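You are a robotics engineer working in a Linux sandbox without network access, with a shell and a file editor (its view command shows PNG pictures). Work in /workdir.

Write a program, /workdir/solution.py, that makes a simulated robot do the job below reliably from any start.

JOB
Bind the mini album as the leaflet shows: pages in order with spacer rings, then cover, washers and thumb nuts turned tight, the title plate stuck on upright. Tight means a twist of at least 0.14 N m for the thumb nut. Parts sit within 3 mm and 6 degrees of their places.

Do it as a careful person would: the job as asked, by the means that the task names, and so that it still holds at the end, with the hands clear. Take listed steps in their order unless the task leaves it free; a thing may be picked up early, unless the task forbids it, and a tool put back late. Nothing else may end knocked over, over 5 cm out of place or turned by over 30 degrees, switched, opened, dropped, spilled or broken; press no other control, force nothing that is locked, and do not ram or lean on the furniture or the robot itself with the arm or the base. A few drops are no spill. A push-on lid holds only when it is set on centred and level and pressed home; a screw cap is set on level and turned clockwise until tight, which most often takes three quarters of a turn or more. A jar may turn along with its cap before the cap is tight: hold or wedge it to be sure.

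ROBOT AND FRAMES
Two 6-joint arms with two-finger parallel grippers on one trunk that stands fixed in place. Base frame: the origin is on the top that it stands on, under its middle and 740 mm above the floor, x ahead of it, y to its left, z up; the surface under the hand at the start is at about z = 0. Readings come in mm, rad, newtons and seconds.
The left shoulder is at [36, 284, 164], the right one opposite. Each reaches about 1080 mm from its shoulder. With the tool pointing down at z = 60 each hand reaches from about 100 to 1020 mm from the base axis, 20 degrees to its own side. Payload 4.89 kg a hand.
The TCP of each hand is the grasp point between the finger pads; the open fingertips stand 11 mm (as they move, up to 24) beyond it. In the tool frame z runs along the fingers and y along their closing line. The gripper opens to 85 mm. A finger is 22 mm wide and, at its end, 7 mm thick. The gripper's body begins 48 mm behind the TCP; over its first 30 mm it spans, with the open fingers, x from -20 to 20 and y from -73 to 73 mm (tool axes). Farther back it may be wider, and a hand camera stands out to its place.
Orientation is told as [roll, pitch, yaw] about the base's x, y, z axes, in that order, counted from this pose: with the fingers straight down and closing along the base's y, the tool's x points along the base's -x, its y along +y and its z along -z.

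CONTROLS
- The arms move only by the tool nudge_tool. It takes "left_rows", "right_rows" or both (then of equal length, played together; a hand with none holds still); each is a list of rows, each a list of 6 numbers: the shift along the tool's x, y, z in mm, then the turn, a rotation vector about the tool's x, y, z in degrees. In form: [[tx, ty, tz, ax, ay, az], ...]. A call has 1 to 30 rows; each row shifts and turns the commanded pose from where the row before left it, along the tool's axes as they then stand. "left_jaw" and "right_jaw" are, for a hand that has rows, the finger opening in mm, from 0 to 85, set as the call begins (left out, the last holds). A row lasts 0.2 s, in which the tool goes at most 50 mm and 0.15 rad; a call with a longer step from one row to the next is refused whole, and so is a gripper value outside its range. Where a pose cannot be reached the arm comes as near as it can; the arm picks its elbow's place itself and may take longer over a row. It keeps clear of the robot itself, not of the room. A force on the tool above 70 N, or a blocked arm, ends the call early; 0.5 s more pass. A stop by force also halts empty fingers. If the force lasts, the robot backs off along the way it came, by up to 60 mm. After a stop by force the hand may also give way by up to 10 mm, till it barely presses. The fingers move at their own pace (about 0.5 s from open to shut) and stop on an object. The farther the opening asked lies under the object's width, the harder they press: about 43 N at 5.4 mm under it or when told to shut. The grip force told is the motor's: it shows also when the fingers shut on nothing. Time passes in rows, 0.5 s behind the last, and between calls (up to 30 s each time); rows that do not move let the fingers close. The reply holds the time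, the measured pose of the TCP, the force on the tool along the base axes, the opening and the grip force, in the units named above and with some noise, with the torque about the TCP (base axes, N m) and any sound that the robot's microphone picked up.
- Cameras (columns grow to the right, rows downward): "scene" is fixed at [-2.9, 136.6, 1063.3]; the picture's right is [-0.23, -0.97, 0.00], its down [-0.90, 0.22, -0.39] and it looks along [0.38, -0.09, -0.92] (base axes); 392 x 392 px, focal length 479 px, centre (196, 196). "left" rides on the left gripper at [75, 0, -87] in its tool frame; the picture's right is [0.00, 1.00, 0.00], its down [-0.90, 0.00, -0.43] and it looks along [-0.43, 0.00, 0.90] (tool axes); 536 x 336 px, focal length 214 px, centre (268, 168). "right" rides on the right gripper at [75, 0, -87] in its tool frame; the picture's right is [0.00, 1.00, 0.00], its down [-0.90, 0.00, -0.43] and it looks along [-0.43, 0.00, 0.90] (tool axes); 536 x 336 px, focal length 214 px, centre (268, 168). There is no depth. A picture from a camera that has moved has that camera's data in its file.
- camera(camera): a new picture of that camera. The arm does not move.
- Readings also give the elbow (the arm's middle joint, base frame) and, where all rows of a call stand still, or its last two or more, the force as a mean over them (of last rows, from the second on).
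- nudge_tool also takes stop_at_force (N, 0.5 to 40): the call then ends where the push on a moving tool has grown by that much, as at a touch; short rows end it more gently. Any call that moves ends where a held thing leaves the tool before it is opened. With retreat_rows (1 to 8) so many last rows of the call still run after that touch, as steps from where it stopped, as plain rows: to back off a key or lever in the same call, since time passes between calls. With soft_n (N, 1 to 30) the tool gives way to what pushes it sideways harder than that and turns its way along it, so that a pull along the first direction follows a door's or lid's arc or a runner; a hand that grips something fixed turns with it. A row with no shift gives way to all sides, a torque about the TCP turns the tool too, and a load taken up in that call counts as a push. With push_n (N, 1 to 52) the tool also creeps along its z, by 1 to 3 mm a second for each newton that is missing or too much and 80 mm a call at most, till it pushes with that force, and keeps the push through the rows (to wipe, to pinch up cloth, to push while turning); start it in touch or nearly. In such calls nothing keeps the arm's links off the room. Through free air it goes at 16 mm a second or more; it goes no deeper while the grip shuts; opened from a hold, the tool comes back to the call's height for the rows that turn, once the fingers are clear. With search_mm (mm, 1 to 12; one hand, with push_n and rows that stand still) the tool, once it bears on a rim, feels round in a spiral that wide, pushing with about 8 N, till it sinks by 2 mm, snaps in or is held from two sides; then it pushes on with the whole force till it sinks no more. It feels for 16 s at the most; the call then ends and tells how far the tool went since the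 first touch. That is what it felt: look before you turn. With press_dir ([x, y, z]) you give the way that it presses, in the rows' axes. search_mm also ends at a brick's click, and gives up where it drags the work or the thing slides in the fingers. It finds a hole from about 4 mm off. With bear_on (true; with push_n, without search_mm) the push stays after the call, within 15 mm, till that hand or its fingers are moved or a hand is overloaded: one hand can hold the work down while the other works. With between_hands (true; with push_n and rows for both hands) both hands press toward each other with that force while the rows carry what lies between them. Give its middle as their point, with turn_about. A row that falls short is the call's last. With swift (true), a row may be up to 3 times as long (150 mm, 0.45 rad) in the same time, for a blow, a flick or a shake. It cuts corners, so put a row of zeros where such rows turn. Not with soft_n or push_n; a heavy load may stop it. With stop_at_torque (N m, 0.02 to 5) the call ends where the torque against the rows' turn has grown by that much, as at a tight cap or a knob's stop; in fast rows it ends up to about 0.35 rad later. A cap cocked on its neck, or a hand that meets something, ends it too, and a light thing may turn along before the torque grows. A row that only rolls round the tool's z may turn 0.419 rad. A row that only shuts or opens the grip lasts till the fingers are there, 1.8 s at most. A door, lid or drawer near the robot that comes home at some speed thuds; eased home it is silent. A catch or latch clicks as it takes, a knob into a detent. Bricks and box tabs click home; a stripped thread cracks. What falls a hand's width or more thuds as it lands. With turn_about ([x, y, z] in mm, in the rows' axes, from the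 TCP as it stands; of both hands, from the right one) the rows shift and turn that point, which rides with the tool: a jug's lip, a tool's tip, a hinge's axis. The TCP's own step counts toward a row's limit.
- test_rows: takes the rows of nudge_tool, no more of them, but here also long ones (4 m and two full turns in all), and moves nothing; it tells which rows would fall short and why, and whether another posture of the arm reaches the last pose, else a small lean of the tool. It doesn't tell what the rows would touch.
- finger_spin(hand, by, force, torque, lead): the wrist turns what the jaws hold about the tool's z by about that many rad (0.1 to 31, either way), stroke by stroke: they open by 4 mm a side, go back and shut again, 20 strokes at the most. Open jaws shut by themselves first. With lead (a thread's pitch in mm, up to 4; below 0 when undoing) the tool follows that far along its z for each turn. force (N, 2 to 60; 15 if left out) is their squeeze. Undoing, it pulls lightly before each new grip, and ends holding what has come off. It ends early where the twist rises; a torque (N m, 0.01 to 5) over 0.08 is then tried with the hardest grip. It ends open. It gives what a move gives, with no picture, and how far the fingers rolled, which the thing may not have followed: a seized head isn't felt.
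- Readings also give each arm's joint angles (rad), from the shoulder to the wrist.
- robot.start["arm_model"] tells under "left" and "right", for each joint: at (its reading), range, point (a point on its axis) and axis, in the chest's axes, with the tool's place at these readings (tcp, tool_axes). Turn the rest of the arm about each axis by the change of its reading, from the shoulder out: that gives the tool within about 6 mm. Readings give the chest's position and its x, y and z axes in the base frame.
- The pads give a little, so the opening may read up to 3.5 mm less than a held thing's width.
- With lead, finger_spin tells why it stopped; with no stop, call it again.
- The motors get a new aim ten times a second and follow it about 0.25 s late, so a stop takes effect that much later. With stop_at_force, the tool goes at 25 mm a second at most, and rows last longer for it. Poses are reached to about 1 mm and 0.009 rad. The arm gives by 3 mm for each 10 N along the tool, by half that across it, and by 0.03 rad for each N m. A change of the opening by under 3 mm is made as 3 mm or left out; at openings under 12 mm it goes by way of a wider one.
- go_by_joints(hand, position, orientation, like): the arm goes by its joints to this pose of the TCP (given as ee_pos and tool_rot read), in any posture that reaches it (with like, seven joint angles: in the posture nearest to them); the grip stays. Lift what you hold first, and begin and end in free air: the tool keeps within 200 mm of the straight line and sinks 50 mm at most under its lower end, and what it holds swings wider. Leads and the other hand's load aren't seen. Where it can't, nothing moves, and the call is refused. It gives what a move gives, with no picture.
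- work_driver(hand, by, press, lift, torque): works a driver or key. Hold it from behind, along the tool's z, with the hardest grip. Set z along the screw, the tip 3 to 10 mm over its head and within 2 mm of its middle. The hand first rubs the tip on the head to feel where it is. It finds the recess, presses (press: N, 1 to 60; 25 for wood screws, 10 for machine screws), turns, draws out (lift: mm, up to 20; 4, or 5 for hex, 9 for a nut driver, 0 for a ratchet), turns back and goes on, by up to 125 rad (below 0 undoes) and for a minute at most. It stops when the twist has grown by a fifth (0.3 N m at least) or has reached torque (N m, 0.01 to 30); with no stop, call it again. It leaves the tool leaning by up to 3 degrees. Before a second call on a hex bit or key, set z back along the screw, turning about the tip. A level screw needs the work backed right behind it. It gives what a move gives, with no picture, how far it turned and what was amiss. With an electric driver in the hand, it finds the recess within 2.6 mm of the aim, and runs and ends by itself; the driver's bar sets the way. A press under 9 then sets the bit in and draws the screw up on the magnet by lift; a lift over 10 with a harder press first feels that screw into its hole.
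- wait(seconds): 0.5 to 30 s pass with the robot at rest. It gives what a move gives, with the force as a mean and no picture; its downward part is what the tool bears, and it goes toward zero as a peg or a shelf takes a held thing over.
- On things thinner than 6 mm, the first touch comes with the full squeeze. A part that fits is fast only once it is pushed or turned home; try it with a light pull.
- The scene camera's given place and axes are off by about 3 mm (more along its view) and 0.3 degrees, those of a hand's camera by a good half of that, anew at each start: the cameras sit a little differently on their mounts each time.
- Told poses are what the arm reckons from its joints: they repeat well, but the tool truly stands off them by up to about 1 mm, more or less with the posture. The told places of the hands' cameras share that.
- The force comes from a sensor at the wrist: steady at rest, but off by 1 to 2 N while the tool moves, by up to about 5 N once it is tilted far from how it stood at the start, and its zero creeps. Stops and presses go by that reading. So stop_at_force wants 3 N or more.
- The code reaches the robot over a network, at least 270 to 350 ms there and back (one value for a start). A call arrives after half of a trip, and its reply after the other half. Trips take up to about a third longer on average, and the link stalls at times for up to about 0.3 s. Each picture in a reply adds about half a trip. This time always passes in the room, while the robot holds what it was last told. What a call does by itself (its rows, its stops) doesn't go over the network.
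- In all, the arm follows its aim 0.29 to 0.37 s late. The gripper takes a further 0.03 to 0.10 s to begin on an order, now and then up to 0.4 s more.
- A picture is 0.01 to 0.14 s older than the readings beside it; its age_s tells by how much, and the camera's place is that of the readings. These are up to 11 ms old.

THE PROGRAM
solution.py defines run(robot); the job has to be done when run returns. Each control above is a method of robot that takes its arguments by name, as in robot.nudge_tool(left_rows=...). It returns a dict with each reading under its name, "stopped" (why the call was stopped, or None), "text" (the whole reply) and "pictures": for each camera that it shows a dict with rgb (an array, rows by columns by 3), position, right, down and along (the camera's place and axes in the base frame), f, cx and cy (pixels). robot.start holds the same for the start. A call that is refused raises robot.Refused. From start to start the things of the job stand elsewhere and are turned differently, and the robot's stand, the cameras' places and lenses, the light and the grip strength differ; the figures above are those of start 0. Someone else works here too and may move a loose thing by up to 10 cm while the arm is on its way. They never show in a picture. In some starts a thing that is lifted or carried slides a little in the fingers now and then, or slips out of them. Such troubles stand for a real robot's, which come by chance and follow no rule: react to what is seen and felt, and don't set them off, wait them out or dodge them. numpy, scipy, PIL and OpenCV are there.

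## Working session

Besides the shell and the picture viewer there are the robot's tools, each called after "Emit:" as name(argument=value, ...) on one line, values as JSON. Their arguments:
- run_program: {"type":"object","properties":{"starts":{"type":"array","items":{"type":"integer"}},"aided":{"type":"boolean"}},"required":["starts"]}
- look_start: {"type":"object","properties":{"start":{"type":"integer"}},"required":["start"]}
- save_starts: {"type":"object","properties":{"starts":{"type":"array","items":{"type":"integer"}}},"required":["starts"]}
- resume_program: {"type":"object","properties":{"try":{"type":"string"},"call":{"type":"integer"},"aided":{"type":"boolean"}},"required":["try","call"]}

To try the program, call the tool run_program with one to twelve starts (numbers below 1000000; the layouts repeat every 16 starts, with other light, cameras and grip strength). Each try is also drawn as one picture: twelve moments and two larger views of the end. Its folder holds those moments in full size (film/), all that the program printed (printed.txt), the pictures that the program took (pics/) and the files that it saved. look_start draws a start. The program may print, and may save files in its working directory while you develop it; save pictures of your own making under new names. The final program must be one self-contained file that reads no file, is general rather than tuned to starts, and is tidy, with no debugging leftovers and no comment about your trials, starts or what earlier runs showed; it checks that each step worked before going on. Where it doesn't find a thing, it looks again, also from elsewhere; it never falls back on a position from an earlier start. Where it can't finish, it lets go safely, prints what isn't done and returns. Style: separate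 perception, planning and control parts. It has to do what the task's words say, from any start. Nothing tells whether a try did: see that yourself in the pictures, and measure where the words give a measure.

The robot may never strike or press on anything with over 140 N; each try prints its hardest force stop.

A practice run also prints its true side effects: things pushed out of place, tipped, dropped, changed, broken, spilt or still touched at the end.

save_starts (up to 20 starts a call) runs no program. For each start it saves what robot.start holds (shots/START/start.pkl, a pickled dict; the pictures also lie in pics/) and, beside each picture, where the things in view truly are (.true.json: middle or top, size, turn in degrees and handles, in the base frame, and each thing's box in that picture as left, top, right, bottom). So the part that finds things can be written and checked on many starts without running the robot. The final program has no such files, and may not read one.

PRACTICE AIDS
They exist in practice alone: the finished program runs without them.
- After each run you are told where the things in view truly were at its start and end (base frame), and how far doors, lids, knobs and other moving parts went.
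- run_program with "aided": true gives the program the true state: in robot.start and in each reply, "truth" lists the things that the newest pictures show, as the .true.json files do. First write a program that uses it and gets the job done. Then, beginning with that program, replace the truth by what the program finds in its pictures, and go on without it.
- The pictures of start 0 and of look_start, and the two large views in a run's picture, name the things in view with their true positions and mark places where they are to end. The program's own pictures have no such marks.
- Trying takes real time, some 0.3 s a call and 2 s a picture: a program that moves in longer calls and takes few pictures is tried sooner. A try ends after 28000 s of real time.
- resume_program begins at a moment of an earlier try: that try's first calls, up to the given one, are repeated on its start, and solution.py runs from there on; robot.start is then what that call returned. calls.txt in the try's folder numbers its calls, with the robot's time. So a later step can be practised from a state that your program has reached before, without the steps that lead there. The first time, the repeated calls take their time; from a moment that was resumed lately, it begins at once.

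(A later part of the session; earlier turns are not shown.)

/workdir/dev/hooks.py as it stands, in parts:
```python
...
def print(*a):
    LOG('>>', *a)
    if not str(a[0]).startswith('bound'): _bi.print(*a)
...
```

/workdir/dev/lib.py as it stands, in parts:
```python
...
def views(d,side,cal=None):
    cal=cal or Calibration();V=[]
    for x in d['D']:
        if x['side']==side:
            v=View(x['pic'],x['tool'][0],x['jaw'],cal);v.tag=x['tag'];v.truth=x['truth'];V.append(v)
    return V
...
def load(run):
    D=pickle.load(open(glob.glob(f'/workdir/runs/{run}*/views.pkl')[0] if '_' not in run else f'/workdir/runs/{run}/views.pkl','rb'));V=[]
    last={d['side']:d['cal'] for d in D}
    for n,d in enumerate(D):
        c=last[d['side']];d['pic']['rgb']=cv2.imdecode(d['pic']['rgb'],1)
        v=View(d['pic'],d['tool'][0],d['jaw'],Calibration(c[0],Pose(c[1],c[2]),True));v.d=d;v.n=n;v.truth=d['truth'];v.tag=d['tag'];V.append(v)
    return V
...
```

```bash
cd /workdir; cat dev/hooks.py | head -150; for d in runs/09[12]_*; do echo -n "$d: "; grep "seated.* cover" $d/log.txt | awk '{for(i=1;i<=NF;i++) if($i=="yaw") y=$(i+1); print y}' | tr '\n' ' ' | awk '{mn=1e9;mx=-1e9; for(i=1;i<=NF;i++){if($i<mn)mn=$i; if($i>mx)mx=$i}; printf "yaw %.1f..%.1f ", mn,mx}'; grep -c "twist 0.25 False" $d/log.txt; done
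```

```text
# ---- development hooks ----
import pickle as _pk, builtins as _bi, traceback as _tb, time as _time
np.set_printoptions(suppress=True, linewidth=250, precision=2)
_f = open('log.txt', 'w'); _D = []; _J = {}
def LOG(*a): _bi.print(f"[{_J.get('t',0):6.1f}]", *a, file=_f, flush=True)
def print(*a):
    LOG('>>', *a)
    if not str(a[0]).startswith('bound'): _bi.print(*a)
def _extra(o): return [l[:110] for l in o['text'].split('\n') if not l.startswith(('head pan', 'time_s', 'left', 'right', 'chest', 'hardest', 'stops so'))]
def _state(a): return f"{a.side[0]} p{a.pose.p} aim{a.aim.p} yaw {a.pose.yaw:.1f} F{a.reading('ft_force')} Tz {a.reading('torque')[2]} w {a.opening} g {a.reading('grip_force')}"
def _wrap(owner, name, after):
    old = getattr(owner, name) if owner else globals()[name]
    def new(*a, **k):
        r = old(*a, **k); after(r, *a, **k); return r
    setattr(owner, name, new) if owner else globals().__setitem__(name, new)
def _look(self):
    o = self.robot.camera(camera=self.side); p = o['pictures'][self.side]
    v = View(p, self.pose.p, self.opening, self.calibration); v.truth = o.get('truth', []); v.n = len(_D)
    c = self.calibration
    _D.append(dict(side=self.side, pic=p, truth=v.truth, jaw=self.opening, tool=(self.pose.p, self.pose.R), t=_J.get('t'), cal=(c.shift, c.mount.p, c.mount.R), tag=_tb.extract_stack()[-2].name))
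    if c.done and np.abs(v.tcp - v.tool.p).max() > 0.8: LOG('shift', v.n, v.tcp - v.tool.p)
    return v
Arm.look = _look
def _played(r, a, rows, jaw=None, **k):
    _J['t'] = a.reply['time_s']; e = [l for l in _extra(a.reply) if 'as much' not in l]
    if e: LOG('   text', _state(a), e)
    if 'stop_at_torque' in k: LOG('   torque', k['stop_at_torque'], _J.get('tz'), '->', a.reading('torque')[2], 'grip', a.reading('grip_force'), bool(r))
    _J['tz'] = a.reading('torque')[2]
_wrap(Arm, 'play', _played)
_wrap(Arm, 'lower', lambda r, a, z, **k: r and LOG(f'   touch to {z:.1f}', _state(a)))
_wrap(Arm, 'push', lambda r, a, rows, f: LOG(f'   push {f}', _state(a)))
_wrap(Arm, 'bear_down', lambda r, a, d: LOG(f'   bear {r}', _state(a)))
_wrap(Arm, 'spin', lambda r, a, p, h: LOG('   spin', r))
_wrap(Arm, 'weigh', lambda r, a: LOG('   weigh', r))
_wrap(None, 'take', lambda r, a, g: LOG('   took', g.part.kind.name, f'shift {g.shift}', _state(a), 'want', g.pose.p))
_wrap(None, 'calibrate', lambda r, V: LOG('calibrate', r, len(V), V[0].calibration.shift, V[0].calibration.mount.p, np.degrees(spin_vector(V[0].calibration.mount.R))))
def _true(V, p):
    T = [t for v in V[-1:] for t in v.truth if np.linalg.norm(np.array(t['centre']) - p) < 9]
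    return [(t['name'][-4:], t['centre'], t['yaw'], t['tilt']) for t in T]
def _s(s): return f"{s.kind.name} {s.middle} yaw {s.pose.yaw:.1f} tilt {s.pose.tilt:.0f} { {k: round(v, 2) for k, v in sorted(s.shares.items())} } seen {s.seen:.1f}"
_wrap(None, 'fit_again', lambda r, p, V, *a: LOG(f'   again #{V[-1].n}', _s(r), 'moved', r.middle - p.middle, _true(V, r.middle)))
def _inhand(r, k, h, v):
    _D[v.n]['hold'] = (k.name, h.p, h.R)
    LOG(f'   inhand #{v.n}', k.name, r.pose.p - h.p, f'{np.degrees(spin_vector(h.R.T @ r.pose.R))[2]:.2f}', {k: round(v, 2) for k, v in r.shares.items()}, f'{r.seen:.2f}', (v.tool @ r.pose)((0, 0, k.size[2] / 2)), _true([v], (v.tool @ h).p))
_wrap(None, 'fit_in_hand', _inhand)
_fit = fit
def fit(kind, guess, views, slack, spans=(4, 3, 2, 2), skip=""):
    r = _fit(kind, guess, views, slack, spans, skip)
    if skip:
        LOG(f'   seated #{views[-1].n}', _s(r), 'off', r.pose.p - guess.p, _true(views, r.middle))
        _D[views[-1].n].setdefault('seated', []).append((kind.name, guess.p, guess.R))
    return r
_wrap(Job, 'take_stock', lambda r, j, *a: LOG('stock', [(p.kind.name[-4:], *map(int, p.middle), round(p.score, 2), int(p.pose.tilt)) for p in j.layout.loose], 'missing', [k.name for k in j.missing_kinds()]))
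_wrap(None, 'twist', lambda r, a, p, t: LOG('   twist', t, r, f'turned {30 - a.aim.yaw:.0f}'))
_run = run
def run(robot):
    try: _run(robot)
    except Exception:
        LOG(_tb.format_exc()); raise
    finally:
        for d in _D: d['pic'] = dict(d['pic'], rgb=cv2.imencode('.png', np.uint8(d['pic']['rgb']))[1])
        _pk.dump(_D, open('views.pkl', 'wb')); LOG('end, cpu', _time.process_time())


class _Proxy:
    """Counts and logs the calls."""
    def __init__(self, robot): self._r = robot; self.n = _J.get('call0', 0); self.f = open('full.txt', 'w')
    def __getattr__(self, name):
        x = getattr(self._r, name)
        if name in ('start', 'Refused'): return x
        def call(**k):
            self.n += 1
            try: o = x(**k)
            except Exception as e:
                LOG('refused', name, str(e)[:200]); raise
            s = k.get('hand') or ('left' if 'left_rows' in k else 'right' if 'right_rows' in k else None)
            if name == 'test_rows':
                if 'every row is in reach' not in o['text']: _bi.print(self.n, 'test', s, o['text'][:200].replace('\n', ' '), file=self.f)
            elif s:
                _bi.print(self.n, o['time_s'], name[:6], s[0], len(k.get(s + '_rows', [])), {a: b for a, b in k.items() if 'rows' not in a and a != 'hand'}, o[s + '_ee_pos'], o[s + '_tool_rot'], o[s + '_ft_force'], o[s + '_gripper_width'], o[s + '_grip_force'], [l[:70] for l in _extra(o)], file=self.f, flush=True)
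            return o
        return call
def _plain(o, memo):
    if id(o) in memo: return ('ref', id(o))
    if isinstance(o, Kind): return ('kind', o.name)
    if isinstance(o, _Proxy): return ('robot',)
    if isinstance(o, (list, tuple)): return ('seq', type(o).__name__, [_plain(x, memo) for x in o])
    if isinstance(o, dict): return ('dict', {k: _plain(x, memo) for k, x in o.items() if k not in ('pictures', 'truth', 'arm_model')})
    if type(o).__name__ in globals() and hasattr(o, '__dict__') and type(o).__module__ == Pose.__module__:
        memo[id(o)] = o; return ('obj', id(o), type(o).__name__, {k: _plain(x, memo) for k, x in o.__dict__.items()})
    return ('raw', o)
def _unplain(d, memo, robot):
    t = d[0]
    if t == 'ref': return memo[d[1]]
    if t == 'kind': return next(k for k in LOOSE_KINDS + [BACK, BOARD] if k.name == d[1])
    if t == 'robot': return robot
    if t == 'seq': return (list if d[1] == 'list' else tuple)(_unplain(x, memo, robot) for x in d[2])
    if t == 'dict': return {k: _unplain(x, memo, robot) for k, x in d[1].items()}
    if t == 'raw': return d[1]
    o = memo[d[1]] = object.__new__(globals()[d[2]])
    for k, x in d[3].items(): setattr(o, k, _unplain(x, memo, robot))
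    return o
_S = {}
def _checkpoint(name):
    old = getattr(Job, name)
    def new(j, *a):
        n = j.arm.robot.n; _S[n] = _plain(j, {}); LOG(f'== {name} call {n}', *a)
        _pk.dump(_S, open('states.pkl', 'wb'))
        return old(j, *a)
    setattr(Job, name, new)
for _n in ('bind', 'recover'): _checkpoint(_n)
_fw = Job.find_workplace
Job.find_workplace = lambda j: None if '_RESUME' in globals() else _fw(j)
_init = Job.__init__
def _job_init(j, robot):
    if '_RESUME' in globals():
        import base64, zlib
        _J['call0'], d = _pk.loads(zlib.decompress(base64.b64decode(_RESUME)))
        p = _Proxy(robot); _init(j, p) if 'left_ee_pos' in robot.start else None
        old = _unplain(d, {}, p).__dict__
        j.__dict__.update(old)
        for a in (j.arm, j.other):
            if a.side + '_ee_pos' in robot.start:
                if np.linalg.norm(np.array(robot.start[a.side + '_ee_pos']) - a.pose.p) > 2:
                    LOG('REPLAY DIFFERS', a.side); a.reply = robot.start; a.aim = a.pose
        if '_FIX' in globals(): _FIX(j)
    else: _init(j, _Proxy(robot))
Job.__init__ = _job_init
runs/091_start84: yaw -1.0..0.2 0
runs/091_start85: yaw -1.0..-0.0 0
runs/091_start86: yaw -0.0..0.3 0
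runs/091_start87: yaw -0.5..0.1 0
runs/091_start88: yaw -0.9..-0.0 0
runs/091_start89: yaw -0.8..0.4 0
runs/091_start90: yaw -0.5..0.1 0
runs/091_start91: yaw -0.9..0.0 0
runs/091_start92: yaw -1.2..0.4 0
runs/091_start93: yaw -1.1..0.1 0
runs/091_start94: yaw -1.1..0.0 4
runs/091_start95: yaw -1.0..0.1 0
runs/092_start100: yaw -1.1..0.1 0
runs/092_start101: yaw -0.5..0.1 0
runs/092_start102: yaw -1.1..-0.1 0
runs/092_start103: yaw -1.0..0.2 0
runs/092_start104: yaw -1.1..0.3 4
runs/092_start105: yaw -0.3..0.1 0
runs/092_start106: yaw -0.7..0.0 0
runs/092_start107: yaw -0.9..-0.0 0
runs/092_start96: yaw -1.1..0.0 3
runs/092_start97: yaw -1.1..0.0 3
runs/092_start98: yaw -0.2..0.1 0
runs/092_start99: yaw -0.5..0.1 0
```

```bash
cd /workdir; awk '$2+0>=1325 && $2+0<=1525' runs/093_start1110/full.txt | cut -c1-250; ls runs/093_start1110/pics | wc -l; for d in runs/0[5-9]*; do if [ -f $d/log.txt ]; then n=$(grep -c "twist 0.25 False" $d/log.txt); z=$(grep "seated.* cover" $d/log.txt | tail -1 | sed -E 's/.*cover \[([^]]*)\].*/\1/' | awk '{print $3}'); [ -n "$z" ] && echo "$d $n $z"; fi; done | awk '{k=($2>0); c[k]++; if($3>57.2){h[k]++; print}} END{print "no-slip",c[0],h[0],"slip",c[1],h[1]}'
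```

```text
812 1325.1 nudge_ l 10 {'stop_at_force': 3.0} [390.6, 76.1, 96.6] [-0.002, 0.002, -0.003] [-0.6, 0.1, -0.8] 20.3 23.0 ['stopped in row 10 (left hand): the force on the tool changed by as muc']
813 1330.0 nudge_ l 20 {'push_n': 2.5} [390.4, 76.4, 94.1] [-0.003, 0.002, -0.003] [-0.1, 0.3, 0.0] 20.3 22.3 []
814 1331.7 nudge_ l 7 {'stop_at_force': 3.0} [390.3, 76.6, 93.4] [-0.007, 0.001, -0.004] [0.0, 1.4, 0.2] 20.3 22.4 ['stopped in row 4 (left hand): the force on the tool changed by as much']
815 1392.7 finger l 0 {'by': 31, 'force': 15, 'torque': 0.2, 'lead': 0.8} [390.3, 75.8, 93.3] [0.022, -0.005, 3.133] [-0.4, 1.1, 0.0] 31.2 0.0 ['fingers rolled: 18.85', 'strokes: 7']
816 1396.5 nudge_ l 15 {} [390.3, 76.0, 92.9] [-0.019, 0.003, 0.003] [-0.9, 0.9, -0.1] 31.2 0.0 []
817 1397.8 nudge_ l 2 {} [390.2, 76.6, 90.9] [0.0, 0.002, -0.007] [-0.3, 0.7, 0.2] 31.2 0.0 []
818 1459.1 finger l 0 {'by': 31, 'force': 15, 'torque': 0.2, 'lead': 0.8} [390.2, 76.0, 90.6] [0.009, 0.003, 3.133] [0.3, 1.2, -0.3] 31.2 0.1 ['fingers rolled: 18.85', 'strokes: 7']
819 1462.9 nudge_ l 15 {} [390.3, 76.0, 90.4] [-0.005, -0.007, 0.001] [-0.8, 0.7, -0.1] 31.2 0.3 []
820 1464.2 nudge_ l 2 {} [389.8, 76.9, 90.1] [-0.002, 0.003, -0.008] [-0.6, 0.7, 0.1] 31.2 0.1 []
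821 1490.7 finger l 0 {'by': 31, 'force': 15, 'torque': 0.2, 'lead': 0.8} [389.9, 76.6, 89.5] [-0.014, -0.001, -0.676] [-0.3, 0.1, -0.5] 30.8 0.1 ['fingers rolled: 3.543', 'strokes: 4', 'stopped: the twist at the wrist rose to the torque asked for']
822 1494.6 nudge_ l 15 {} [390.1, 76.5, 89.3] [-0.012, 0.003, -0.002] [-0.3, 0.5, -0.9] 30.8 0.0 []
823 1495.9 nudge_ l 2 {} [390.2, 76.7, 90.5] [-0.005, 0.007, -0.002] [-0.5, 0.9, -0.7] 30.8 0.0 []
824 1498.0 nudge_ l 6 {'left_jaw': 31.0} [390.2, 76.4, 88.4] [0.004, 0.002, 0.524] [-0.4, 0.6, 0.3] 30.8 0.1 []
825 1499.7 nudge_ l 3 {'left_jaw': 0.0} [390.2, 76.6, 88.5] [0.002, 0.002, 0.524] [-0.9, 1.2, 0.5] 20.7 22.9 []
826 1502.2 nudge_ l 30 {'stop_at_torque': 0.16} [390.2, 76.9, 88.6] [0.0, -0.002, 0.352] [-0.6, 1.3, -0.7] 20.7 22.9 ['stopped in row 6 (left hand): the torque grew by the amount asked; the']
827 1503.8 nudge_ l 3 {'left_jaw': 31.0} [390.3, 76.9, 88.5] [0.0, -0.002, 0.356] [-0.2, 0.7, -0.7] 31.5 0.2 []
828 1505.3 nudge_ l 3 {'left_jaw': 31.0} [390.2, 77.1, 87.4] [0.0, -0.002, 0.522] [0.1, 0.8, 0.1] 31.5 0.0 []
829 1507.0 nudge_ l 3 {'left_jaw': 0.0} [390.2, 77.3, 87.5] [-0.002, -0.002, 0.522] [-0.3, 1.7, 0.1] 20.7 23.0 []
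830 1515.9 nudge_ l 30 {'stop_at_torque': 0.25} [390.4, 77.3, 87.4] [-0.005, 0.002, -0.523] [-1.0, 1.1, -0.2] 20.7 22.4 []
831 1517.6 nudge_ l 3 {'left_jaw': 31.0} [390.5, 77.1, 88.4] [0.0, -0.005, -0.524] [-0.8, 0.3, 0.1] 30.8 0.1 []
832 1519.1 nudge_ l 3 {'left_jaw': 28.0} [390.5, 77.1, 88.4] [0.0, -0.005, -0.524] [-1.2, 0.6, -0.2] 27.6 0.0 []
833 1520.3 nudge_ l 2 {} [390.5, 76.9, 113.0] [0.0, 0.004, -0.524] [0.0, 0.9, -0.8] 27.6 0.2 []
834 1522.4 nudge_ l 6 {'left_jaw': 70.0} [420.5, 62.1, 134.2] [0.004, 0.002, -0.004] [-0.8, 1.2, -0.7] 70.5 0.1 []
836 1524.3 nudge_ l 3 {'left_jaw': 70.0} [419.3, 5.6, 134.2] [0.004, 0.002, -0.005] [-0.6, 1.2, -0.2] 70.5 0.0 []
472
runs/051_start50 0 57.48
runs/057_start1001 4 57.23
runs/057_start1006 0 57.48
runs/065_start1014 1 57.65
runs/088_start1094 0 57.69
runs/088_start1095 0 60.21
runs/088_start1096 0 61.28
runs/091_start93 0 57.44
runs/091_start95 0 57.26
runs/092_start103 0 57.24
runs/093_start1110 4 57.91
no-slip 116 8 slip 23 3
```

```bash
cd /workdir; cat dev/crop2.py | head -30; grep -n "#2[2-4][0-9]" runs/093_start1113/log.txt | cut -c1-60 | head; python - <<'E'
import sys; sys.path.insert(0,'dev')
import pickle
D=pickle.load(open('runs/093_start1113/views.pkl','rb'))
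for n,d in enumerate(D):
    if d['t'] and 1940<d['t']<2150:
        T=[(t['centre'],t['yaw'],t['tilt']) for t in d['truth'] if 'plate' in t['name']]
        print(n,round(d['t']),d['tag'],T)
E
```

```text
# usage: crop2.py RUN x y z half n n n ...  -> bigger crops
exec(open('/workdir/dev/lib.py').read())
V=load(sys.argv[1]);p=np.array(list(map(float,sys.argv[2:5])));half=float(sys.argv[5]);ims=[]
for n in map(int,sys.argv[6:]):
    v=V[n]
    c=v.project(p);s=half*v.f/np.linalg.norm(v.camera.p-p);k=200/s
    im=cv2.warpAffine(v.rgb[...,::-1],np.array([[k,0,200-k*c[0]],[0,k,200-k*c[1]]]),(400,400),flags=cv2.INTER_CUBIC)
    im=np.uint8(255*(im/255.)**0.7)
    cv2.putText(im,f"{n} d{np.linalg.norm(v.camera.p-p):.0f}",(2,12),0,0.4,(255,255,255),1);ims.append(im)
mont(ims[:8],4,'/workdir/view/show.png',1.0)
357:[1998.2]    seated #228 cover [319.71  36.8   56.05] yaw
358:[1998.2]    seated #228 cover [319.71  36.8   56.05] yaw
363:[2087.0]    seated #238 cover [319.91  36.55  56.03] yaw
364:[2087.0]    seated #238 cover [319.91  36.55  56.03] yaw
218 1948 is_holding [([314.0, 73.0, 62.0], -90.0, 0)]
219 1962 look_from [([314.0, 73.0, 62.0], -90.0, 0)]
220 1967 look_from [([314.0, 73.0, 62.0], -90.0, 0)]
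221 1970 look_from [([314.0, 73.0, 62.0], -90.0, 0)]
222 1974 look_from [([314.0, 73.0, 62.0], -90.0, 0)]
223 1977 look_from [([314.0, 73.0, 62.0], -90.0, 0)]
224 1980 look_from [([314.0, 73.0, 62.0], -90.0, 0)]
225 1983 look_from [([314.0, 73.0, 62.0], -90.0, 0)]
226 1986 look_from [([314.0, 73.0, 62.0], -90.0, 0)]
227 1996 view_album [([314.0, 73.0, 62.0], -90.0, 0)]
228 1998 view_album [([314.0, 73.0, 62.0], -90.0, 0)]
229 2032 look_from [([314.0, 138.0, 11.0], 89.0, 180)]
230 2036 look_from [([314.0, 138.0, 11.0], 89.0, 180)]
231 2039 look_from [([314.0, 138.0, 11.0], 89.0, 180)]
232 2042 look_from [([314.0, 138.0, 11.0], 89.0, 180)]
233 2046 look_from [([314.0, 138.0, 11.0], 89.0, 180)]
234 2049 look_from [([314.0, 138.0, 11.0], 89.0, 180)]
235 2052 look_from [([314.0, 138.0, 11.0], 89.0, 180)]
236 2055 look_from [([314.0, 138.0, 11.0], 89.0, 180)]
237 2085 view_album [([314.0, 138.0, 11.0], 89.0, 180)]
238 2087 view_album [([314.0, 138.0, 11.0], 89.0, 180)]
239 2091 look_from [([314.0, 138.0, 11.0], 89.0, 180)]
240 2094 look_from [([314.0, 138.0, 11.0], 89.0, 180)]
241 2097 look_from [([314.0, 138.0, 11.0], 89.0, 180)]
242 2101 look_from [([314.0, 138.0, 11.0], 89.0, 180)]
243 2104 look_from [([314.0, 138.0, 11.0], 89.0, 180)]
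244 2107 look_from [([314.0, 138.0, 11.0], 89.0, 180)]
245 2111 look_from [([314.0, 138.0, 11.0], 89.0, 180)]
246 2117 look_from [([314.0, 138.0, 11.0], 89.0, 180)]
247 2120 look_from [([314.0, 138.0, 11.0], 89.0, 180)]
248 2123 look_from [([314.0, 138.0, 11.0], 89.0, 180)]
249 2127 look_from [([314.0, 138.0, 11.0], 89.0, 180)]
250 2131 look_from [([314.0, 138.0, 11.0], 89.0, 180)]
251 2134 look_from [([314.0, 138.0, 11.0], 89.0, 180)]
252 2137 look_from [([314.0, 138.0, 11.0], 89.0, 180)]
253 2140 look_from [([314.0, 138.0, 11.0], 89.0, 180)]
```

```bash
cd /workdir; cat src/d_planning.py
```

```text
# ======================================================================================
# Planning: free space
# ======================================================================================

TRAVEL_HEIGHT = 122.0       # TCP height at which the fingers and their load clear the posts
JAW_ROOM = 11.0             # how much wider than a part the fingers stand around it
TIP_ROOM = 1.3              # how far the fingertips keep over the floor
JOINT_ROOM = 88.0           # how far the middles of the arm's joints keep from the table, the walls and the leaflet


@dataclass
class Block:
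    """An upright obstacle whose footprint is a rectangle with rounded corners."""
    pose: Pose
    half: tuple
    top: float
    radius: float = 0.0
    margin: float = 5.0         # the room that the hand likes to leave around it
    is_certain: bool = True

    def distance(self, points):
        """How far beside it the nearest of those points stays that don't pass over it."""
        beyond = abs(self.pose.inv()(points[points[:, 2] < self.top + 0.5])[:, :2]) - self.half + self.radius
        gaps = np.linalg.norm(np.maximum(beyond, 0), axis=1) + np.minimum(beyond.max(1), 0) - self.radius
        return gaps.min(initial=np.inf)


def blocks_around(part):
    kind, half = part.kind, np.array(part.kind.size[:2]) / 2
    if part.is_level and kind.boxes:
        return [Block(part.pose @ Pose((x, 0, 0)), (a / 2, b / 2), part.pose.p[2] + height)
                for x, a, b, height in kind.boxes]
    return [Block(flat(part.middle, part.pose.yaw), half, part.heights[1], radius=half[0] * kind.is_round)]


def blocks_under(part):
    """The blocks that a flat part is laid out on: two bars under a long one, else one under its middle."""
    half, top = np.array(part.kind.size[:2]) / 2, part.pose.p[2]
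    if half[1] > 50:
        return [Block(part.pose @ Pose((0, y, 0)), (half[0] - 7, 6), top) for y in (-30, 30)]
    return [Block(part.pose, half - 4, top)]


@functools.lru_cache
def hand_points(jaw):
    """Points on the fingers, the gripper's body, the camera and the wrist, too close together for a post to pass."""
    def grid(x0, x1, y0, y1, z):
        xs, ys = (np.linspace(a, b, math.ceil((b - a) / 5.6) + 1) for a, b in ((x0, x1), (y0, y1)))
        return [(x, side * y, z) for x in xs for y in ys for side in (-1, 1)]

    sections, points = np.array(finger_sections(jaw)[:-1]), []
    for a, b in zip(sections, sections[1:]):
        for z, half, inner, outer in np.linspace(a, b, math.ceil((b[3] - a[3]) / 3.5) + 1):
            points += grid(-half, half, inner, outer, z)
    points += grid(-20, 20, 3, 73, -48) + grid(50, 102, 3, 25, -66)
    points += [(radius * math.cos(a), radius * math.sin(a), z)
               for radius, z in ((45, -78), (66, -190)) for a in np.arange(24) * np.pi / 12]
    return np.unique(points, axis=0)


def lowest_point(pose, jaw):
    return pose(hand_points(jaw))[:, 2].min()


class Layout:
    """What is known of the workplace: the board, what stands around it, and the loose and the bound parts."""

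    def __init__(self, board):
        self.board = board
        back = board @ BACK_ON_BOARD
        self.loose, self.bound = [], [Sighting(BACK, back)]
        self.pedestals = []     # middles of the parts that were found laid out on blocks
        self.doubted = []       # places where a close look didn't bear out a sighting
        self.balked = []        # places where a grasp or a push was tried and the part didn't get bound
        self.fixtures = [Block(board, np.array(BOARD.size[:2]) / 2, BOARD.size[2], margin=3),
                         *(Block(back @ Pose((x * i, y * j, 0)), half, back.p[2] + 5, margin=3)
                           for x, y, *half in JIG_STOPS for i in (-1, 1) for j in (-1, 1)),
                         *(Block(back @ Pose((-BACK.seat_x, y, 0)), (4, 4), STUD_TOP + 4, radius=4)
                           for y in (-POST_Y, POST_Y)),
                         Block(board @ Pose((WALL_X + 200, 0, 0)), (200, 1000), 2000, margin=20)]
        for top in np.arange(10, LEAFLET_HEIGHT + 10, 10):
            depth = WALL_X - LEAFLET_FOOT - LEAFLET_RUN * (top - 10) / LEAFLET_HEIGHT
            self.fixtures.append(Block(board @ Pose((WALL_X - depth / 2, 0, 0)), (depth / 2, LEAFLET_HALF_WIDTH + 3),
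                                       top, margin=10))
        for side in (-1, 1):        # other people's things lie beside the board
            self.fixtures.append(Block(board @ Pose((0, side * 500, 0)), (220, 135), 120, margin=10, is_certain=False))

    def note_pedestals(self):
        """Count the blocks that the flat parts are laid out on among the fixtures."""
        for part in self.loose:
            lift = part.heights[0] - surface_height(self.board, part.middle)
            if part.is_level and not isinstance(part.kind, Cylinder) and abs(lift - PEDESTAL) < 3:
                self.pedestals.append(part.middle)
                self.fixtures += blocks_under(part)

    def is_on_pedestal(self, part):
        return part.is_level and any(np.linalg.norm(part.middle - middle) < 4 for middle in self.pedestals)

    def is_in_the_way(self, part):
        return any(covers(other, part.middle, 10) for other in self.loose + self.bound if other is not part)

    def at_rest(self, part):
        """A sighting, set level on the cover if it is of a plate that lies there: on the dark it looks too near."""
        for cover in (other for other in self.bound if other.kind is COVER and part.kind is PLATE):
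            if covers(cover, part.middle) and part.pose.tilt < 10 and abs(part.heights[0] - cover.heights[1]) < 6:
                part.pose = flat((*part.middle[:2], cover.heights[1]), part.pose.yaw)
        return part

    def doubts(self, part):
        return sum(apart(part.middle, place) < 6 for place in self.doubted)

    def balks(self, part):
        return sum(apart(part.middle, place) < 6 for place in self.balked)

    def untried_first(self, options, part):
        """Ways to handle a part, with as many moved to the end as have come to nothing where it lies."""
        count = self.balks(part) % max(len(options), 1)
        return options[count:] + options[:count]

    def is_plausible(self, part):
        """Whether something known bears a part, and close looks haven't belied it there twice."""
        foot = np.array([(*part.middle[:2], part.heights[0] - 5)])
        is_borne = foot[0, 2] < 0 or any(b.is_certain and b.distance(foot) < part.kind.size[1] / 2
                                         for b in self.obstacles())
        return is_borne and self.doubts(part) < 2

    def obstacles(self, without=None):
        return self.fixtures + [block for part in self.loose + self.bound if part is not without
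                                for block in blocks_around(part)]

    def has_room_for_arm(self, side, pose):
        x, y, z = self.board.inv()(arm_joints(side, pose)).T
        slope = math.atan2(LEAFLET_HEIGHT, LEAFLET_RUN)
        off_leaflet = np.hypot(np.maximum(z * math.cos(slope) - (x - LEAFLET_FOOT) * math.sin(slope), 0),
                               np.maximum(abs(y) - LEAFLET_HALF_WIDTH, 0))
        return min(WALL_X - x.max(), y.min() - WALL_Y, z.min(), off_leaflet.min()) > JOINT_ROOM

    @property
    def home(self):
        return tool((*self.board.p[:2], 170))

    def route(self, start, goal, height=TRAVEL_HEIGHT):
        """Up, across and down again, keeping in front of the leaflet on the way."""
        ends = [pose.at_height(max(pose.p[2], height)) for pose in (start, goal)]
        gates = [pose + self.board.R[:, 0] * min(0, LEAFLET_FOOT - 25 - self.board.inv()(pose.p)[0]) for pose in ends]
        return [ends[0], *gates, ends[1], goal]


def crowding(poses, jaw, blocks):
    """How badly the hand would be hemmed in at some poses; infinite where it would touch something."""
    points, cost = np.concatenate([pose(hand_points(jaw)) for pose in poses]), 0.0
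    for block in blocks:
        distance = block.distance(points)
        if distance < 0.7 and block.is_certain:
            return math.inf
        cost += max(0.0, 1 - distance / block.margin) * (10 if block.is_certain else 1)
    return cost


# ======================================================================================
# Planning: where to look from, how to grasp, where to set down
# ======================================================================================

# Views of the workplace: x and y of the target on the board, distance, yaw, lean, roll.
ALBUM_ORBIT = [(0, 0, 300, 0, 0, 0), (10, 0, 200, -60, 0, 0), (10, 0, 200, -120, 0, 0), (10, 0, 210, 0, -25, 0),
               (10, 0, 200, 0, 0, 20), (10, 0, 200, 0, 15, -20), (10, 0, 200, 60, 0, 0), (10, 0, 200, 120, 0, 0),
               (-20, 250, 310, 90, 15, 0)]
SURVEY = [ALBUM_ORBIT[0], (-170, 0, 300, 0, -25, 0), (-170, -170, 300, -20, -25, 0), (-20, -250, 310, -90, 15, 0),
          (150, -260, 320, -60, 15, 0), *ALBUM_ORBIT[1:-1], (-150, 200, 320, 120, 15, 0), ALBUM_ORBIT[-1],
          (150, 260, 320, 60, 15, 0)]
SECOND_SURVEY = [(x, y, 240, yaw, lean, 0) for x, y, yaw, lean in (
    (100, 130, 0, 0), (110, 300, 45, 10), (220, 290, 80, 10), (-30, 330, 30, -10), (-130, 230, 0, -30),
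    (-230, 130, 0, -35), (-90, 80, 0, -10), (-220, -40, 0, -30), (-90, -100, 0, -10), (-200, -200, -20, -25),
    (-60, -300, -45, 0), (110, -300, -60, 10), (220, -290, -80, 10), (100, -130, 0, 0), (90, 0, 0, 0))]
OVERVIEWS = [tool((380, 40, 320)), tool((380, 160, 340)), tool((380, -80, 340)), tool((450, 40, 380), lean=10)]


def look_pose(target, distance, yaw=0.0, lean=0.0, roll=0.0):
    """Tool pose whose camera has a point in the clear part of its picture."""
    R = tool((0, 0, 0), yaw, lean, roll).R
    return Pose(np.asarray(target) - R @ (CAMERA_ON_TOOL.p + distance * CLEAR_GAZE), R)


def survey_poses(board, views):
    return [look_pose(board((x, y, BOARD.size[2])), *rest) for x, y, *rest in views]


def search_poses(layout, point):
    """Poses with room for the hand from which the surroundings of a point are seen."""
    target = (*point[:2], BOARD.size[2])
    poses = [look_pose(target, 250, yaw, lean) for yaw, lean in
             ((-145, 5), (-70, 10), (-35, -20), (0, 10), (0, -25), (35, -20), (70, 10), (115, 20), (155, 5))]
    return [pose for pose in poses if crowding([pose + (0, 0, -20)], 85, layout.fixtures) < 1]


def album_poses(album, level):
    """Two poses from which the top of the stack is seen from almost straight above."""
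    return [tool(album((30, y, max(level + 80, TRAVEL_HEIGHT))), album.yaw) for y in (28, -28)]


def park_pose(side, swing=0.0):
    """An arm's waiting pose, high up; a swing inward takes its shoulder out of the other arm's way."""
    x, y, _ = turn("z", -swing) @ (430, -133, 0)
    sign = 1 if side == "left" else -1
    return tool((60 + x, sign * (420 + y), 600), -sign * swing)


@dataclass(eq=False)
class Grasp:
    """A way to take a part: the tool's yaw and lean, and how far toward the camera the part lies in the fingers."""
    part: Sighting
    floor: float
    yaw: float
    lean: float = 0.0
    shift: float = 0.0
    miss: tuple = (0, 0, 0)     # how far off its planned pose the tool stood when the fingers closed

    travel_height = TRAVEL_HEIGHT
    leeway = 2.0                # how far the opening may read off the width
    slants = ((0, 0), (-20, 0), (20, 0), (-45, 0))      # leans and rolls that the part may be laid down with

    @property
    def width(self):
        return self.part.kind.grip_width

    @property
    def squeezes(self):
        return self.part.kind.squeezes

    @property
    def opening(self):
        return self.width + JAW_ROOM

    @property
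    def is_square(self):
        """Whether the tool stands at right angles to the part's face."""
        return not self.lean and (self.part.is_level or not isinstance(self.part.kind, Cylinder))

    @property
    def frame(self):
        """The part's pose, with a ring or a nut counted as turned with the tool."""
        part = self.part
        if isinstance(part.kind, Cylinder) and self.is_square:
            return part.pose @ flat((0, 0, 0), self.yaw - part.pose.yaw)
        return part.pose

    @property
    def pose(self):
        kind, frame = self.part.kind, self.frame
        if self.is_square:
            heading = wrap(self.yaw - frame.yaw)
            heading = heading if kind.is_round else math.copysign(90, heading)
            pose = frame @ tool((kind.grip_x, 0, kind.grip_tips + tip_length(self.width)), heading)
        else:
            pose = tool(self.part.middle, self.yaw, self.lean)
        return pose @ Pose((-self.shift, 0, self.too_low(pose @ Pose((-self.shift, 0, 0))) / pose.R[2, 2]))

    def too_low(self, pose):
        return max(0.0, self.floor + TIP_ROOM - lowest_point(pose, self.width))

    def backed_off(self, distance):
        return self.pose @ Pose((0, 0, -distance)) if self.is_square else self.pose + (0, 0, distance)

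    @property
    def way_in(self):
        """The poses that need room: those on the way to a leaning part, else only the last."""
        return [self.pose] if self.part.is_level else [self.backed_off(distance) for distance in range(0, 36, 7)]

    @property
    def is_grazing(self):
        """Whether the part is so thin and lies so low that the fingertips have to graze what it lies on."""
        return self.part.kind.grip_tips < 0 and lowest_point(self.pose, self.width) < self.floor + TIP_ROOM + 0.1

    @property
    def hold(self):
        """The part's pose in the tool's frame."""
        return (self.pose @ Pose(self.miss)).inv() @ self.frame

    @property
    def laying_slant(self):
        """The tool's slant at which the part, when it is let go, comes nearest to falling the right way up."""
        return min(self.slants, key=lambda slant: self.laid_tilt(slant) + abs(sum(slant)) / 10)

    def laid_tilt(self, slant):
        return max(35.0, self.part.kind.tilt(tool((0, 0, 0), 0, *slant) @ self.hold))

    @property
    def suits_album(self):
        """A ring has to sit toward the pads' front edge, which else would meet the page's photo."""
        is_centred = 1 <= self.shift <= 4 if self.part.kind is RING else self.shift == 0
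        return is_centred and self.is_square

    def resembles(self, other):
        return (abs(self.yaw - other.yaw) < 30 and abs(self.shift - other.shift) < 12
                and (self.lean, self.width) == (other.lean, other.width))

    def look_poses(self, is_cramped):
        return [self.pose @ Pose((0 if is_cramped else -45, 0, -95)), self.backed_off(35)]


class EdgePinch(Grasp):
    """A pinch at the upper edge of a page or cover that leans steeply, from which it is laid on its back."""
    is_square = False
    travel_height = TRAVEL_HEIGHT + 50
    slants = ((0, -45), (0, 45))
    squeezes = (20,)
    depth = 13.0

    @property
    def width(self):
        return self.part.kind.rise

    @property
    def pose(self):
        outward, _, normal = self.part.pose.R.T
        inward, across = -outward * np.sign(outward[2]), normal * np.sign(normal @ turn("z", self.yaw)[:, 1])
        reach = self.depth - self.part.kind.size[0] / 2 - tip_length(self.width)
        return Pose(self.part.pose((0, 0, self.width / 2)) + reach * inward,
                    np.column_stack([np.cross(across, inward), across, inward]))

    def backed_off(self, distance):
        return self.pose @ Pose((0, 0, -distance))

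    def look_poses(self, is_cramped):
        aside = unit(self.part.pose.R[:, 2] * (1, 1, 0))
        return [tool(self.part.middle + aside * distance + (0, 0, 100), self.yaw) for distance in (60, 30)]


class CrossGrasp(Grasp):
    """A grasp across a sheet that lies on its face, shifted along it: upright to move it, leaning to swing it over."""
    is_square = False
    travel_height = TRAVEL_HEIGHT + 100
    width, leeway = 53.0, 4.5       # a page is wider at its index tab than beside it
    squeezes = (6, 9, 12)
    swing = 118.0

    @property
    def slants(self):
        return ((self.lean + self.swing * bool(self.lean), 0),)

    @property
    def pose(self):
        part = self.part
        heading = math.copysign(90, wrap(self.yaw - part.pose.yaw + 180))
        R = part.pose.R @ turn("x", 180) @ tool((0, 0, 0), heading, self.lean).R
        pose = Pose(part.pose((1.5, self.shift, 9)), R) @ Pose((11 * bool(self.lean), 0, -tip_length(self.width)))
        return pose + (0, 0, self.too_low(pose))

    def look_poses(self, is_cramped):
        return [look_pose(self.part.middle, distance, self.yaw, lean)
                for distance, lean in ((220, 10 - 20 * is_cramped), (175, max(self.lean, -30)))]


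def is_tipped(part, floor):
    """Whether a page that lies on its photo has tipped onto its bound edge, which the fingers then can't get at."""
    return part.kind in PAGES and 145 < part.pose.tilt < 172 and part.rim[:, 2].min() < floor + 4


def cross_grasps(part, floor):
    for yaw in (wrap(part.pose.yaw + 90), wrap(part.pose.yaw - 90)):
        far_end = math.copysign(43, part.pose.R[:, 1] @ turn("z", yaw)[:, 0])
        yield from (CrossGrasp(part, floor, yaw, lean, far_end) for lean in (-55, -42))
        yield from (CrossGrasp(part, floor, yaw, 0, y) for y in range(-40, 41, 20))


def grasp_options(part):
    """The yaws and leans that a part can be taken with, each with the shifts to try."""
    kind = part.kind
    if not kind.is_round:
        shifts = kind.size[1] * np.array([0, -0.12, 0.12, -0.24, 0.24])
        return [(wrap(part.pose.yaw + side), 0, shifts) for side in (90, -90) if part.pose.tilt < 65]
    dodges = [(-kind.dodge, [8]), (kind.dodge, [-8])]
    if isinstance(kind, Cylinder) and 15 < part.pose.tilt < 165:
        axis = math.degrees(math.atan2(part.pose.R[1, 2], part.pose.R[0, 2]))
        return [(wrap(axis + aside + about), *way) for way in ((0, range(-8, 9, 2)), *dodges)
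                for aside in (0, -10, 10, -20, 20) for about in (0, 180)]
    shifts = {RING: (1.5, 4, -5, 6.5, -8, 8), NUT: (0, -4, 4, -8, 8), WASHER: (0, -4, 4, -8, 8, -11, 11)}[kind]
    options = [(yaw, 0, shifts) for yaw in range(-165, 166, 15)]
    if isinstance(kind, Cylinder):      # leaning pads reach low only at one corner
        leans = (-18, 18, 35) if part.pose.tilt > 90 else (-18, 18)
        options += [(yaw, *way) for way in dodges for yaw in range(-165, 166, 15)]
        options += [(yaw, lean, np.copysign((7, 2), lean)) for lean in leans for yaw in range(-150, 151, 30)]
    return options


def yaw_cost(yaw):
    """The wrist has most freedom at yaw 0, and none is left half a turn from there."""
    return abs(yaw - 1) / 60 if abs(yaw) < 171 else math.inf


def plan_grasps(layout, part):
    """For each yaw and lean that leaves the hand room, the best grasp of a part; the best of all first."""
    blocks, ground = layout.obstacles(without=part), surface_height(layout.board, part.middle)
    floors = [ground] + [part.heights[0]] * int(part.heights[0] > ground + 3)

    def cost(grasp):
        return (crowding(grasp.way_in, grasp.opening, blocks) + yaw_cost(grasp.yaw) + abs(grasp.lean) / 3
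                + 0.7 * abs(grasp.shift) + 15 * (not grasp.suits_album) + 20 * abs(grasp.hold.R[1, 2])
                + grasp.laid_tilt(grasp.laying_slant) + 5 * (grasp.floor > ground))

    ranked = []
    for yaw, lean, shifts in grasp_options(part):
        grasps = [Grasp(part, floor, yaw, lean, shift) for floor in floors for shift in shifts]
        ranked.append(min(((cost(g), g) for g in grasps), key=first))
    if part.kind in SHEETS and abs(part.pose.R[2, 0]) > 0.65:
        ranked += [(cost(g), g) for g in (EdgePinch(part, ground, wrap(part.pose.yaw + side)) for side in (90, -90))]
    if part.kind in SHEETS and part.pose.tilt > 145 and not is_tipped(part, ground):
        ranked += [(cost(g) + g.lean, g) for g in cross_grasps(part, ground)]
    return [grasp for price, grasp in sorted(ranked, key=first) if price < math.inf]


def hook(part, album):
    """The hole by which a sheet hangs on a post, if it does."""
    return next((hole for hole, y in itertools.product(part.holes, (-POST_Y, POST_Y))
                 if apart(hole, album((0, y, 0))) < 4 and hole[2] < STUD_TOP + 2), None)


def plan_sidestep(layout, grasp):
    """Tool poses that take a small part away from the stack beside it, lest it catch under a ledge on its way up."""
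    foot = grasp.part.rim * (1, 1, 0) + (0, 0, grasp.part.heights[0] + 3)
    if min(block.distance(foot) for part in layout.bound for block in blocks_around(part)) > 5:
        return []
    solids = [block for block in layout.obstacles() if block.is_certain]
    shifts = [turn("z", heading) @ (9, 0, 2) for heading in range(0, 360, 30)]
    shifts = [shift for shift in shifts if crowding([grasp.pose + shift], grasp.width, solids) < math.inf]
    shifts.sort(key=lambda shift: min(block.distance(foot + shift) for block in solids))
    return [grasp.pose + shift for shift in shifts[-1:]]


def plan_freeing(layout, grasp, album):
    """Tool poses that lift a part free; one that hangs on a post is levelled first, or it would jam."""
    part, hole = grasp.part, hook(grasp.part, album)
    if not grasp.is_square or (hole is None and part.is_level):
        return [] if part.kind in SHEETS else plan_sidestep(layout, grasp)
    if hole is None:
        return [grasp.backed_off(15)]
    arc = [part.levelling(hole, k / 5) @ grasp.pose for k in range(1, 6)]
    return arc + [arc[-1].at_height(TRAVEL_HEIGHT)]


def on_tiptoe(point, yaw, lean=0.0):
    """Tool pose with the shut fingertips over a point, and their lowest corner at its height."""
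    pose = tool(point, yaw, lean) @ Pose((0, 0, -tip_length(0)))
    return pose + (0, 0, point[2] - lowest_point(pose, 0))


def plan_shoves(layout, part):
    """Strokes of the shut fingers, as first and last pose, that push a part to where it lies free; the best first."""
    blocks, ground = layout.obstacles(without=part), surface_height(layout.board, part.middle)
    solids, rim, lowest = [block for block in blocks if block.is_certain], part.rim, max(ground, part.heights[0])

    def room(points):
        return min(block.distance(points) for block in solids)

    def merit(stages):
        jam = min(room(rim), 0) - min(room(rim + stage) for stage in stages)
        landed = (part.fallen.rim + stages[-1]) * (1, 1, 0) + (0, 0, ground + 1)
        return (min(room(landed.mean(0, keepdims=True) + (0, 0, 24)), 60) - 4 * max(jam, 0) - len(stages)
                - sum(2 * max(15 - block.distance(landed), 0) for block in solids))

    def strokes(heading):
        """The strokes of one way; those with other yaws than the best are for when that is out of reach."""
        ahead, aside, _ = turn("z", heading).T
        behind = part.middle + ahead * (((rim - part.middle) @ ahead).min() - 15)
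        behind[2] = lowest + TIP_ROOM
        courses = [np.outer(np.arange(0, length + 1, 12.5), ahead) for length in (25, 50, 75, 100)]
        merits, best = [merit(stages) for stages in courses], []
        for about in range(0, 360, 90):
            dodge = part.kind.dodge * {90: -1, 270: 1}.get(about, 0)
            starts = [on_tiptoe(behind + aside * offset, heading + about, lean)
                      for offset in (0, -9, 9, -12.5, 12.5) for lean in {0, dodge * np.sign(offset)}]
            best.append(min(((crowding([start + stage for stage in stages], 0, blocks) + apart(start.p, behind) / 3
                              + yaw_cost(start.yaw) - gain, (start, start + stages[-1] + 4 * ahead))
                             for start in starts for stages, gain in zip(courses, merits)), key=first))
        return [(cost + 40 * n, stroke) for n, (cost, stroke) in enumerate(sorted(best, key=first))]

    ways = range(0, 360, 30) if part.kind.is_round else [
        heading for heading in part.pose.yaw + np.arange(4) * 90
        if abs(turn("z", heading)[:, 0] @ part.pose.R[:, 2]) < 0.4]     # across a steep slope it would topple
    ranked = [stroke for heading in ways for stroke in strokes(heading)]
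    if is_tipped(part, lowest) and not layout.balks(part):      # a touch on its raised side may rock it flat
        for about in (0, 180):
            pose = on_tiptoe((*part.pose((-13, 0, 0))[:2], lowest + part.kind.size[2] - 1), part.pose.yaw + about)
            ranked.append((crowding([pose], 0, blocks) + yaw_cost(pose.yaw) - 100, (pose, pose)))
    return [stroke for cost, stroke in sorted(ranked, key=first) if cost < math.inf]


def plan_set_downs(layout, grasp):
    """Tool poses that leave a held part lying: on a free spot of the board, or where it came from."""
    kind, hold = grasp.part.kind, grasp.hold
    if layout.is_on_pedestal(grasp.part) and grasp.suits_album:
        return [grasp.pose]
    blocks, ranked = layout.obstacles(), []
    for yaw in (0,) if kind.is_round else (-90, 0, 90):
        R = tool((0, 0, 0), yaw, *grasp.laying_slant).R
        held = Sighting(kind, Pose(R=R) @ hold)
        lowest = min(lowest_point(Pose(R=R), grasp.width), held.heights[0])
        rim = held.fallen.rim * (1, 1, 0)
        for x, y in itertools.product(range(-110, 111, 20), range(-190, 191, 20)):
            spot = layout.board((x, y, BOARD.size[2] + 1)) - held.middle * (1, 1, 0)
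            room = min(block.distance(spot + rim) for block in blocks)
            pose = Pose(spot - (0, 0, lowest), R)
            ranked.append((crowding([pose], grasp.opening, blocks) - min(room, 42) + math.hypot(x + 70, y) / 30
                           + abs(yaw - grasp.yaw) / 60, pose))
    return [pose for cost, pose in sorted(ranked, key=first)[:45] if cost < math.inf] + [grasp.pose]
```

```bash
cd /workdir; ls shots | head -40 | tr '\n' ' '; ls dev | tr '\n' ' '; cat dev/drop.py; cat dev/small.py; grep -n "def covers" -A8 src/c_perception.py
```

```text
0 1 10 1000 1001 1002 1003 1004 1005 1006 1007 1008 1009 1010 1011 1012 1013 1014 1015 1016 1017 1018 1019 1020 1021 1022 1023 1024 1025 1026 1027 1028 1029 1030 1031 1032 1033 1034 1035 1036 avg.pkl ba.py base.py cal.pkl cases chk.py col.pkl collect.py crop.py crop2.py data.py drop.py ed.py ev_survey.py exp1.py exp2.py exp3.py fixl.py fixold.py fwin.sh gap.py hooks.py last.sh lg.sh lib.py lib2.py mis.sh mkcases.py mkresume.py mont.py near.py p1.py p2.py p3.py resume.py rs.sh show.py sm.sh small.py sol_086.py stack.py stat.py stress.py sum.sh t1.py t10.py t11.py t12.py t13.py t14.py t15.py t16.py t17.py t18.py t19.py t2.py t20.py t21.py t22.py t23.py t24.py t25.py t26.py t27.py t28.py t29.py t3.py t30.py t31.py t32.py t33.py t34.py t35.py t36.py t37.py t4.py t5.py t6.py t7.py t8.py t9.py upset.py win.sh x.py x1.py x2.py x3.py x_tilt.py 
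import random as _random
_P = {'spacer ring': 0.1, 'cover': 0.4, 'washer': 0.35, 'thumb nut': 0.3, 'title plate': 0.6}
_put_on = Job.put_on
def _dropping(j, step):
    arm = j.arm
    if 'rng' not in _J: _J['rng'] = _random.Random(int(abs(arm.robot.start['left_ee_pos'][0] * 977))); _J['done'] = set()
    rng = _J['rng']
    if id(step) not in _J['done'] and rng.random() < _P.get(step.kind.name, 0.4):
        _J['done'].add(id(step))
        seat = j.album @ step.seat
        goal = (seat @ j.grasp.hold.inv()).at_height(TRAVEL_HEIGHT)
        rows = arm.rows_along(j.layout.route(arm.aim, goal))
        k = rng.randint(2, len(rows) + 2)
        if k > len(rows):
            j.travel(goal); seated = seat @ j.checked_hold().inv(); j.is_offered = True
            arm.move(seated.at_height(rng.uniform(STUD_TOP + seated.p[2] - step.seat.p[2] + 1, TRAVEL_HEIGHT)))
        else:
            arm.play(rows[:k])
        LOG('DROP', step, f'row {k}/{len(rows)}', arm.pose.p)
        arm.play((rows[k:] + [STILL] * 2)[:2], step.kind.grip_width + 6)
        arm.set_jaw(step.kind.grip_width - step.kind.squeezes[-1])
        arm.give_up_move('dropped for a test')
    _J['done'].add(id(step))
    return _put_on(j, step)
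Job.put_on = _dropping
_print = print
def print(*a):
    LOG('>>', *a)
    if str(a[0]).startswith(('Stopped', 'The album')): _bi.print(*a)
_wrap(None, 'shove', lambda r, a, s, e: LOG('   SHOVED', s.p, e.p, round(s.yaw), _state(a)))
_wrap(None, 'take', lambda r, a, g: type(g) is not Grasp and LOG('   SPECIAL', type(g).__name__, round(g.yaw), g.lean, g.shift))

import random as _random
_DROPS = {'spacer ring': 1, 'washer': 1, 'thumb nut': 2, 'title plate': 1}
_put_on, _bind2 = Job.put_on, Job.bind
class _Dropped(Exception): pass
def _dropping(j, step):
    arm = j.arm; kind = step.kind
    if 'rng' not in _J: _J['rng'] = _random.Random(int(abs(arm.robot.start['left_ee_pos'][0] * 977)) + _J.get('call0', 0)); _J['done'] = {}
    rng = _J['rng']; n = _J['done'].get(id(step), 0)
    if n < _DROPS.get(kind.name, 0) and step.seat.p[2] > 40:
        _J['done'][id(step)] = n + 1
        goal = (j.album @ step.seat @ j.grasp.hold.inv()).at_height(TRAVEL_HEIGHT)
        j.travel(goal)
        r, u = kind.size[0] / 2, rng.random()
        x, y = 9.5 + r + rng.uniform(0, 3) if u < 0.35 else -48.5 - r - rng.uniform(0, 3), rng.uniform(-35, 35)
        if u > 0.45 or kind is PLATE:
            a, d = rng.uniform(0, 6.3), rng.choice((3, 5, 8, 20, 30)); x, y = step.seat.p[0] + d * math.cos(a), step.seat.p[1] + d * math.sin(a)
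        pose = (j.album @ Pose((x, y, 0)) @ j.grasp.hold.inv()).at_height(rng.choice((104, TRAVEL_HEIGHT)))
        j.travel(pose)
        arm.set_jaw(kind.grip_width + 8); arm.set_jaw(kind.grip_width - 3)
        arm.move(pose.at_height(TRAVEL_HEIGHT), goal + (60, 0, 60), jaw=60)
        v = arm.look(); arm.move(goal, jaw=5)
        LOG('DROP', step, round(x), round(y), round(pose.p[2]), [(j.album.inv()(t['centre']).round().tolist(), t['tilt']) for t in v.truth if kind.name[-4:] in t['name'] and 3 < apart(t['centre'], j.album((0, 42, 0))) < 130 and apart(t['centre'], j.album((0, -42, 0))) > 3])
        raise _Dropped()
    return _put_on(j, step)
def _bind3(j, step):
    again = False
    while True:
        try:
            if again:
                try:
                    if j.recover(step): return
                except Mishap as m: LOG('first recover', m)
            return _bind2(j, step)
        except _Dropped: again = True
Job.put_on, Job.bind = _dropping, _bind3
def print(*a):
    LOG('>>', *a)
    if str(a[0]).startswith(('Stopped', 'The album')): _bi.print(*a)
_wrap(None, 'shove', lambda r, a, s, e: LOG('   SHOVED', s.p.round(), e.p.round(), round(s.yaw), round(180 - s.tilt), _state(a)))
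_take = take
def take(a, g):
    if g.lean or abs(g.shift) > 4: LOG('   SPECIAL', type(g).__name__, round(g.yaw), g.lean, g.shift)
    return _take(a, g)
536:def covers(sighting, point, margin=2.0):
537-    """Whether a point lies over a part's footprint."""
538-    x, y, _ = flat(sighting.middle, sighting.pose.yaw).inv()(point)
539-    size = sighting.kind.size
540-    if sighting.kind.is_round:
541-        return math.hypot(x, y) < size[0] / 2 + margin
542-    return abs(x) < size[0] / 2 + margin and abs(y) < size[1] / 2 + margin
543-
544-
```

```bash
cd /workdir; cat dev/exp3.py | head -60; grep -ln -i "stick\|stuck" dev/*.py | grep -v "resume\|sol_086" | head; python - <<'E'
import cv2, numpy as np, pickle, glob
ims=[]
for s in range(16):
    st=pickle.load(open(f'shots/{s}/start.pkl','rb'))
    p=st['pictures']['scene']
    import json
    T=json.load(open(glob.glob(f'shots/{s}/pics/*scene.true.json')[0]))
    T=T if isinstance(T,list) else T.get('things',T)
    t=[t for t in T if 'leaflet' in t['name']][0]
    l,tp,r,b=map(int,t['box'])
    im=np.uint8(p['rgb'])[max(tp,0):b,max(l,0):r,::-1]
    ims.append(cv2.resize(im,(380,260),interpolation=cv2.INTER_CUBIC))
cv2.imwrite('view/show.png',np.vstack([np.hstack(ims[i*4:i*4+4]) for i in range(4)]))
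E
```

```text
_take9 = take
def take(arm, grasp):
    _take9(arm, grasp)
    p0 = arm.aim
    def rep(tag, r):
        v = arm.look()
        LOG('EXP', tag, r, _state(arm), arm.reading('torque'), [(t['name'][-5:], t['centre'], t['yaw'], t['tilt']) for t in v.truth if apart(t['centre'], p0.p) < 50])
    def up(tag):
        a = arm.aim
        r = arm.feel(a + (0, 0, 12), 1.0, 5); rep(tag, r)
        if not r: raise Unfinished('free')
        arm.play(arm.rows_along([a], 2)); arm.aim = a
    up('up')
    for d in ((-12, 0, 0), (12, 0, 0), (0, 12, 0), (0, -12, 0)):
        r = arm.feel(p0 + d, 1.0, 5); rep(d, r)
        up('up')
        arm.play(arm.rows_along([p0], 2)); arm.aim = p0
    for ax, d in (('x', 8), ('x', -8), ('y', 6), ('y', -6), ('z', 10), ('z', -10)):
        g = p0 @ Pose(R=turn(ax, d)) + (0, 0, 3)
        r = arm.play(arm.rows_along([g], 2, 0.03), stop_at_force=8); arm.aim = arm.pose; rep((ax, d), r)
        up('up')
        arm.play(arm.rows_along([p0], 2, 0.03)); arm.aim = p0
    raise Unfinished('stuck')
Job.withdraw = lambda j: None
dev/exp3.py
dev/x1.py
dev/x_tilt.pyTraceback (most recent call last):
  File "<stdin>", line 9, in <module>
IndexError: list index out of range
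```

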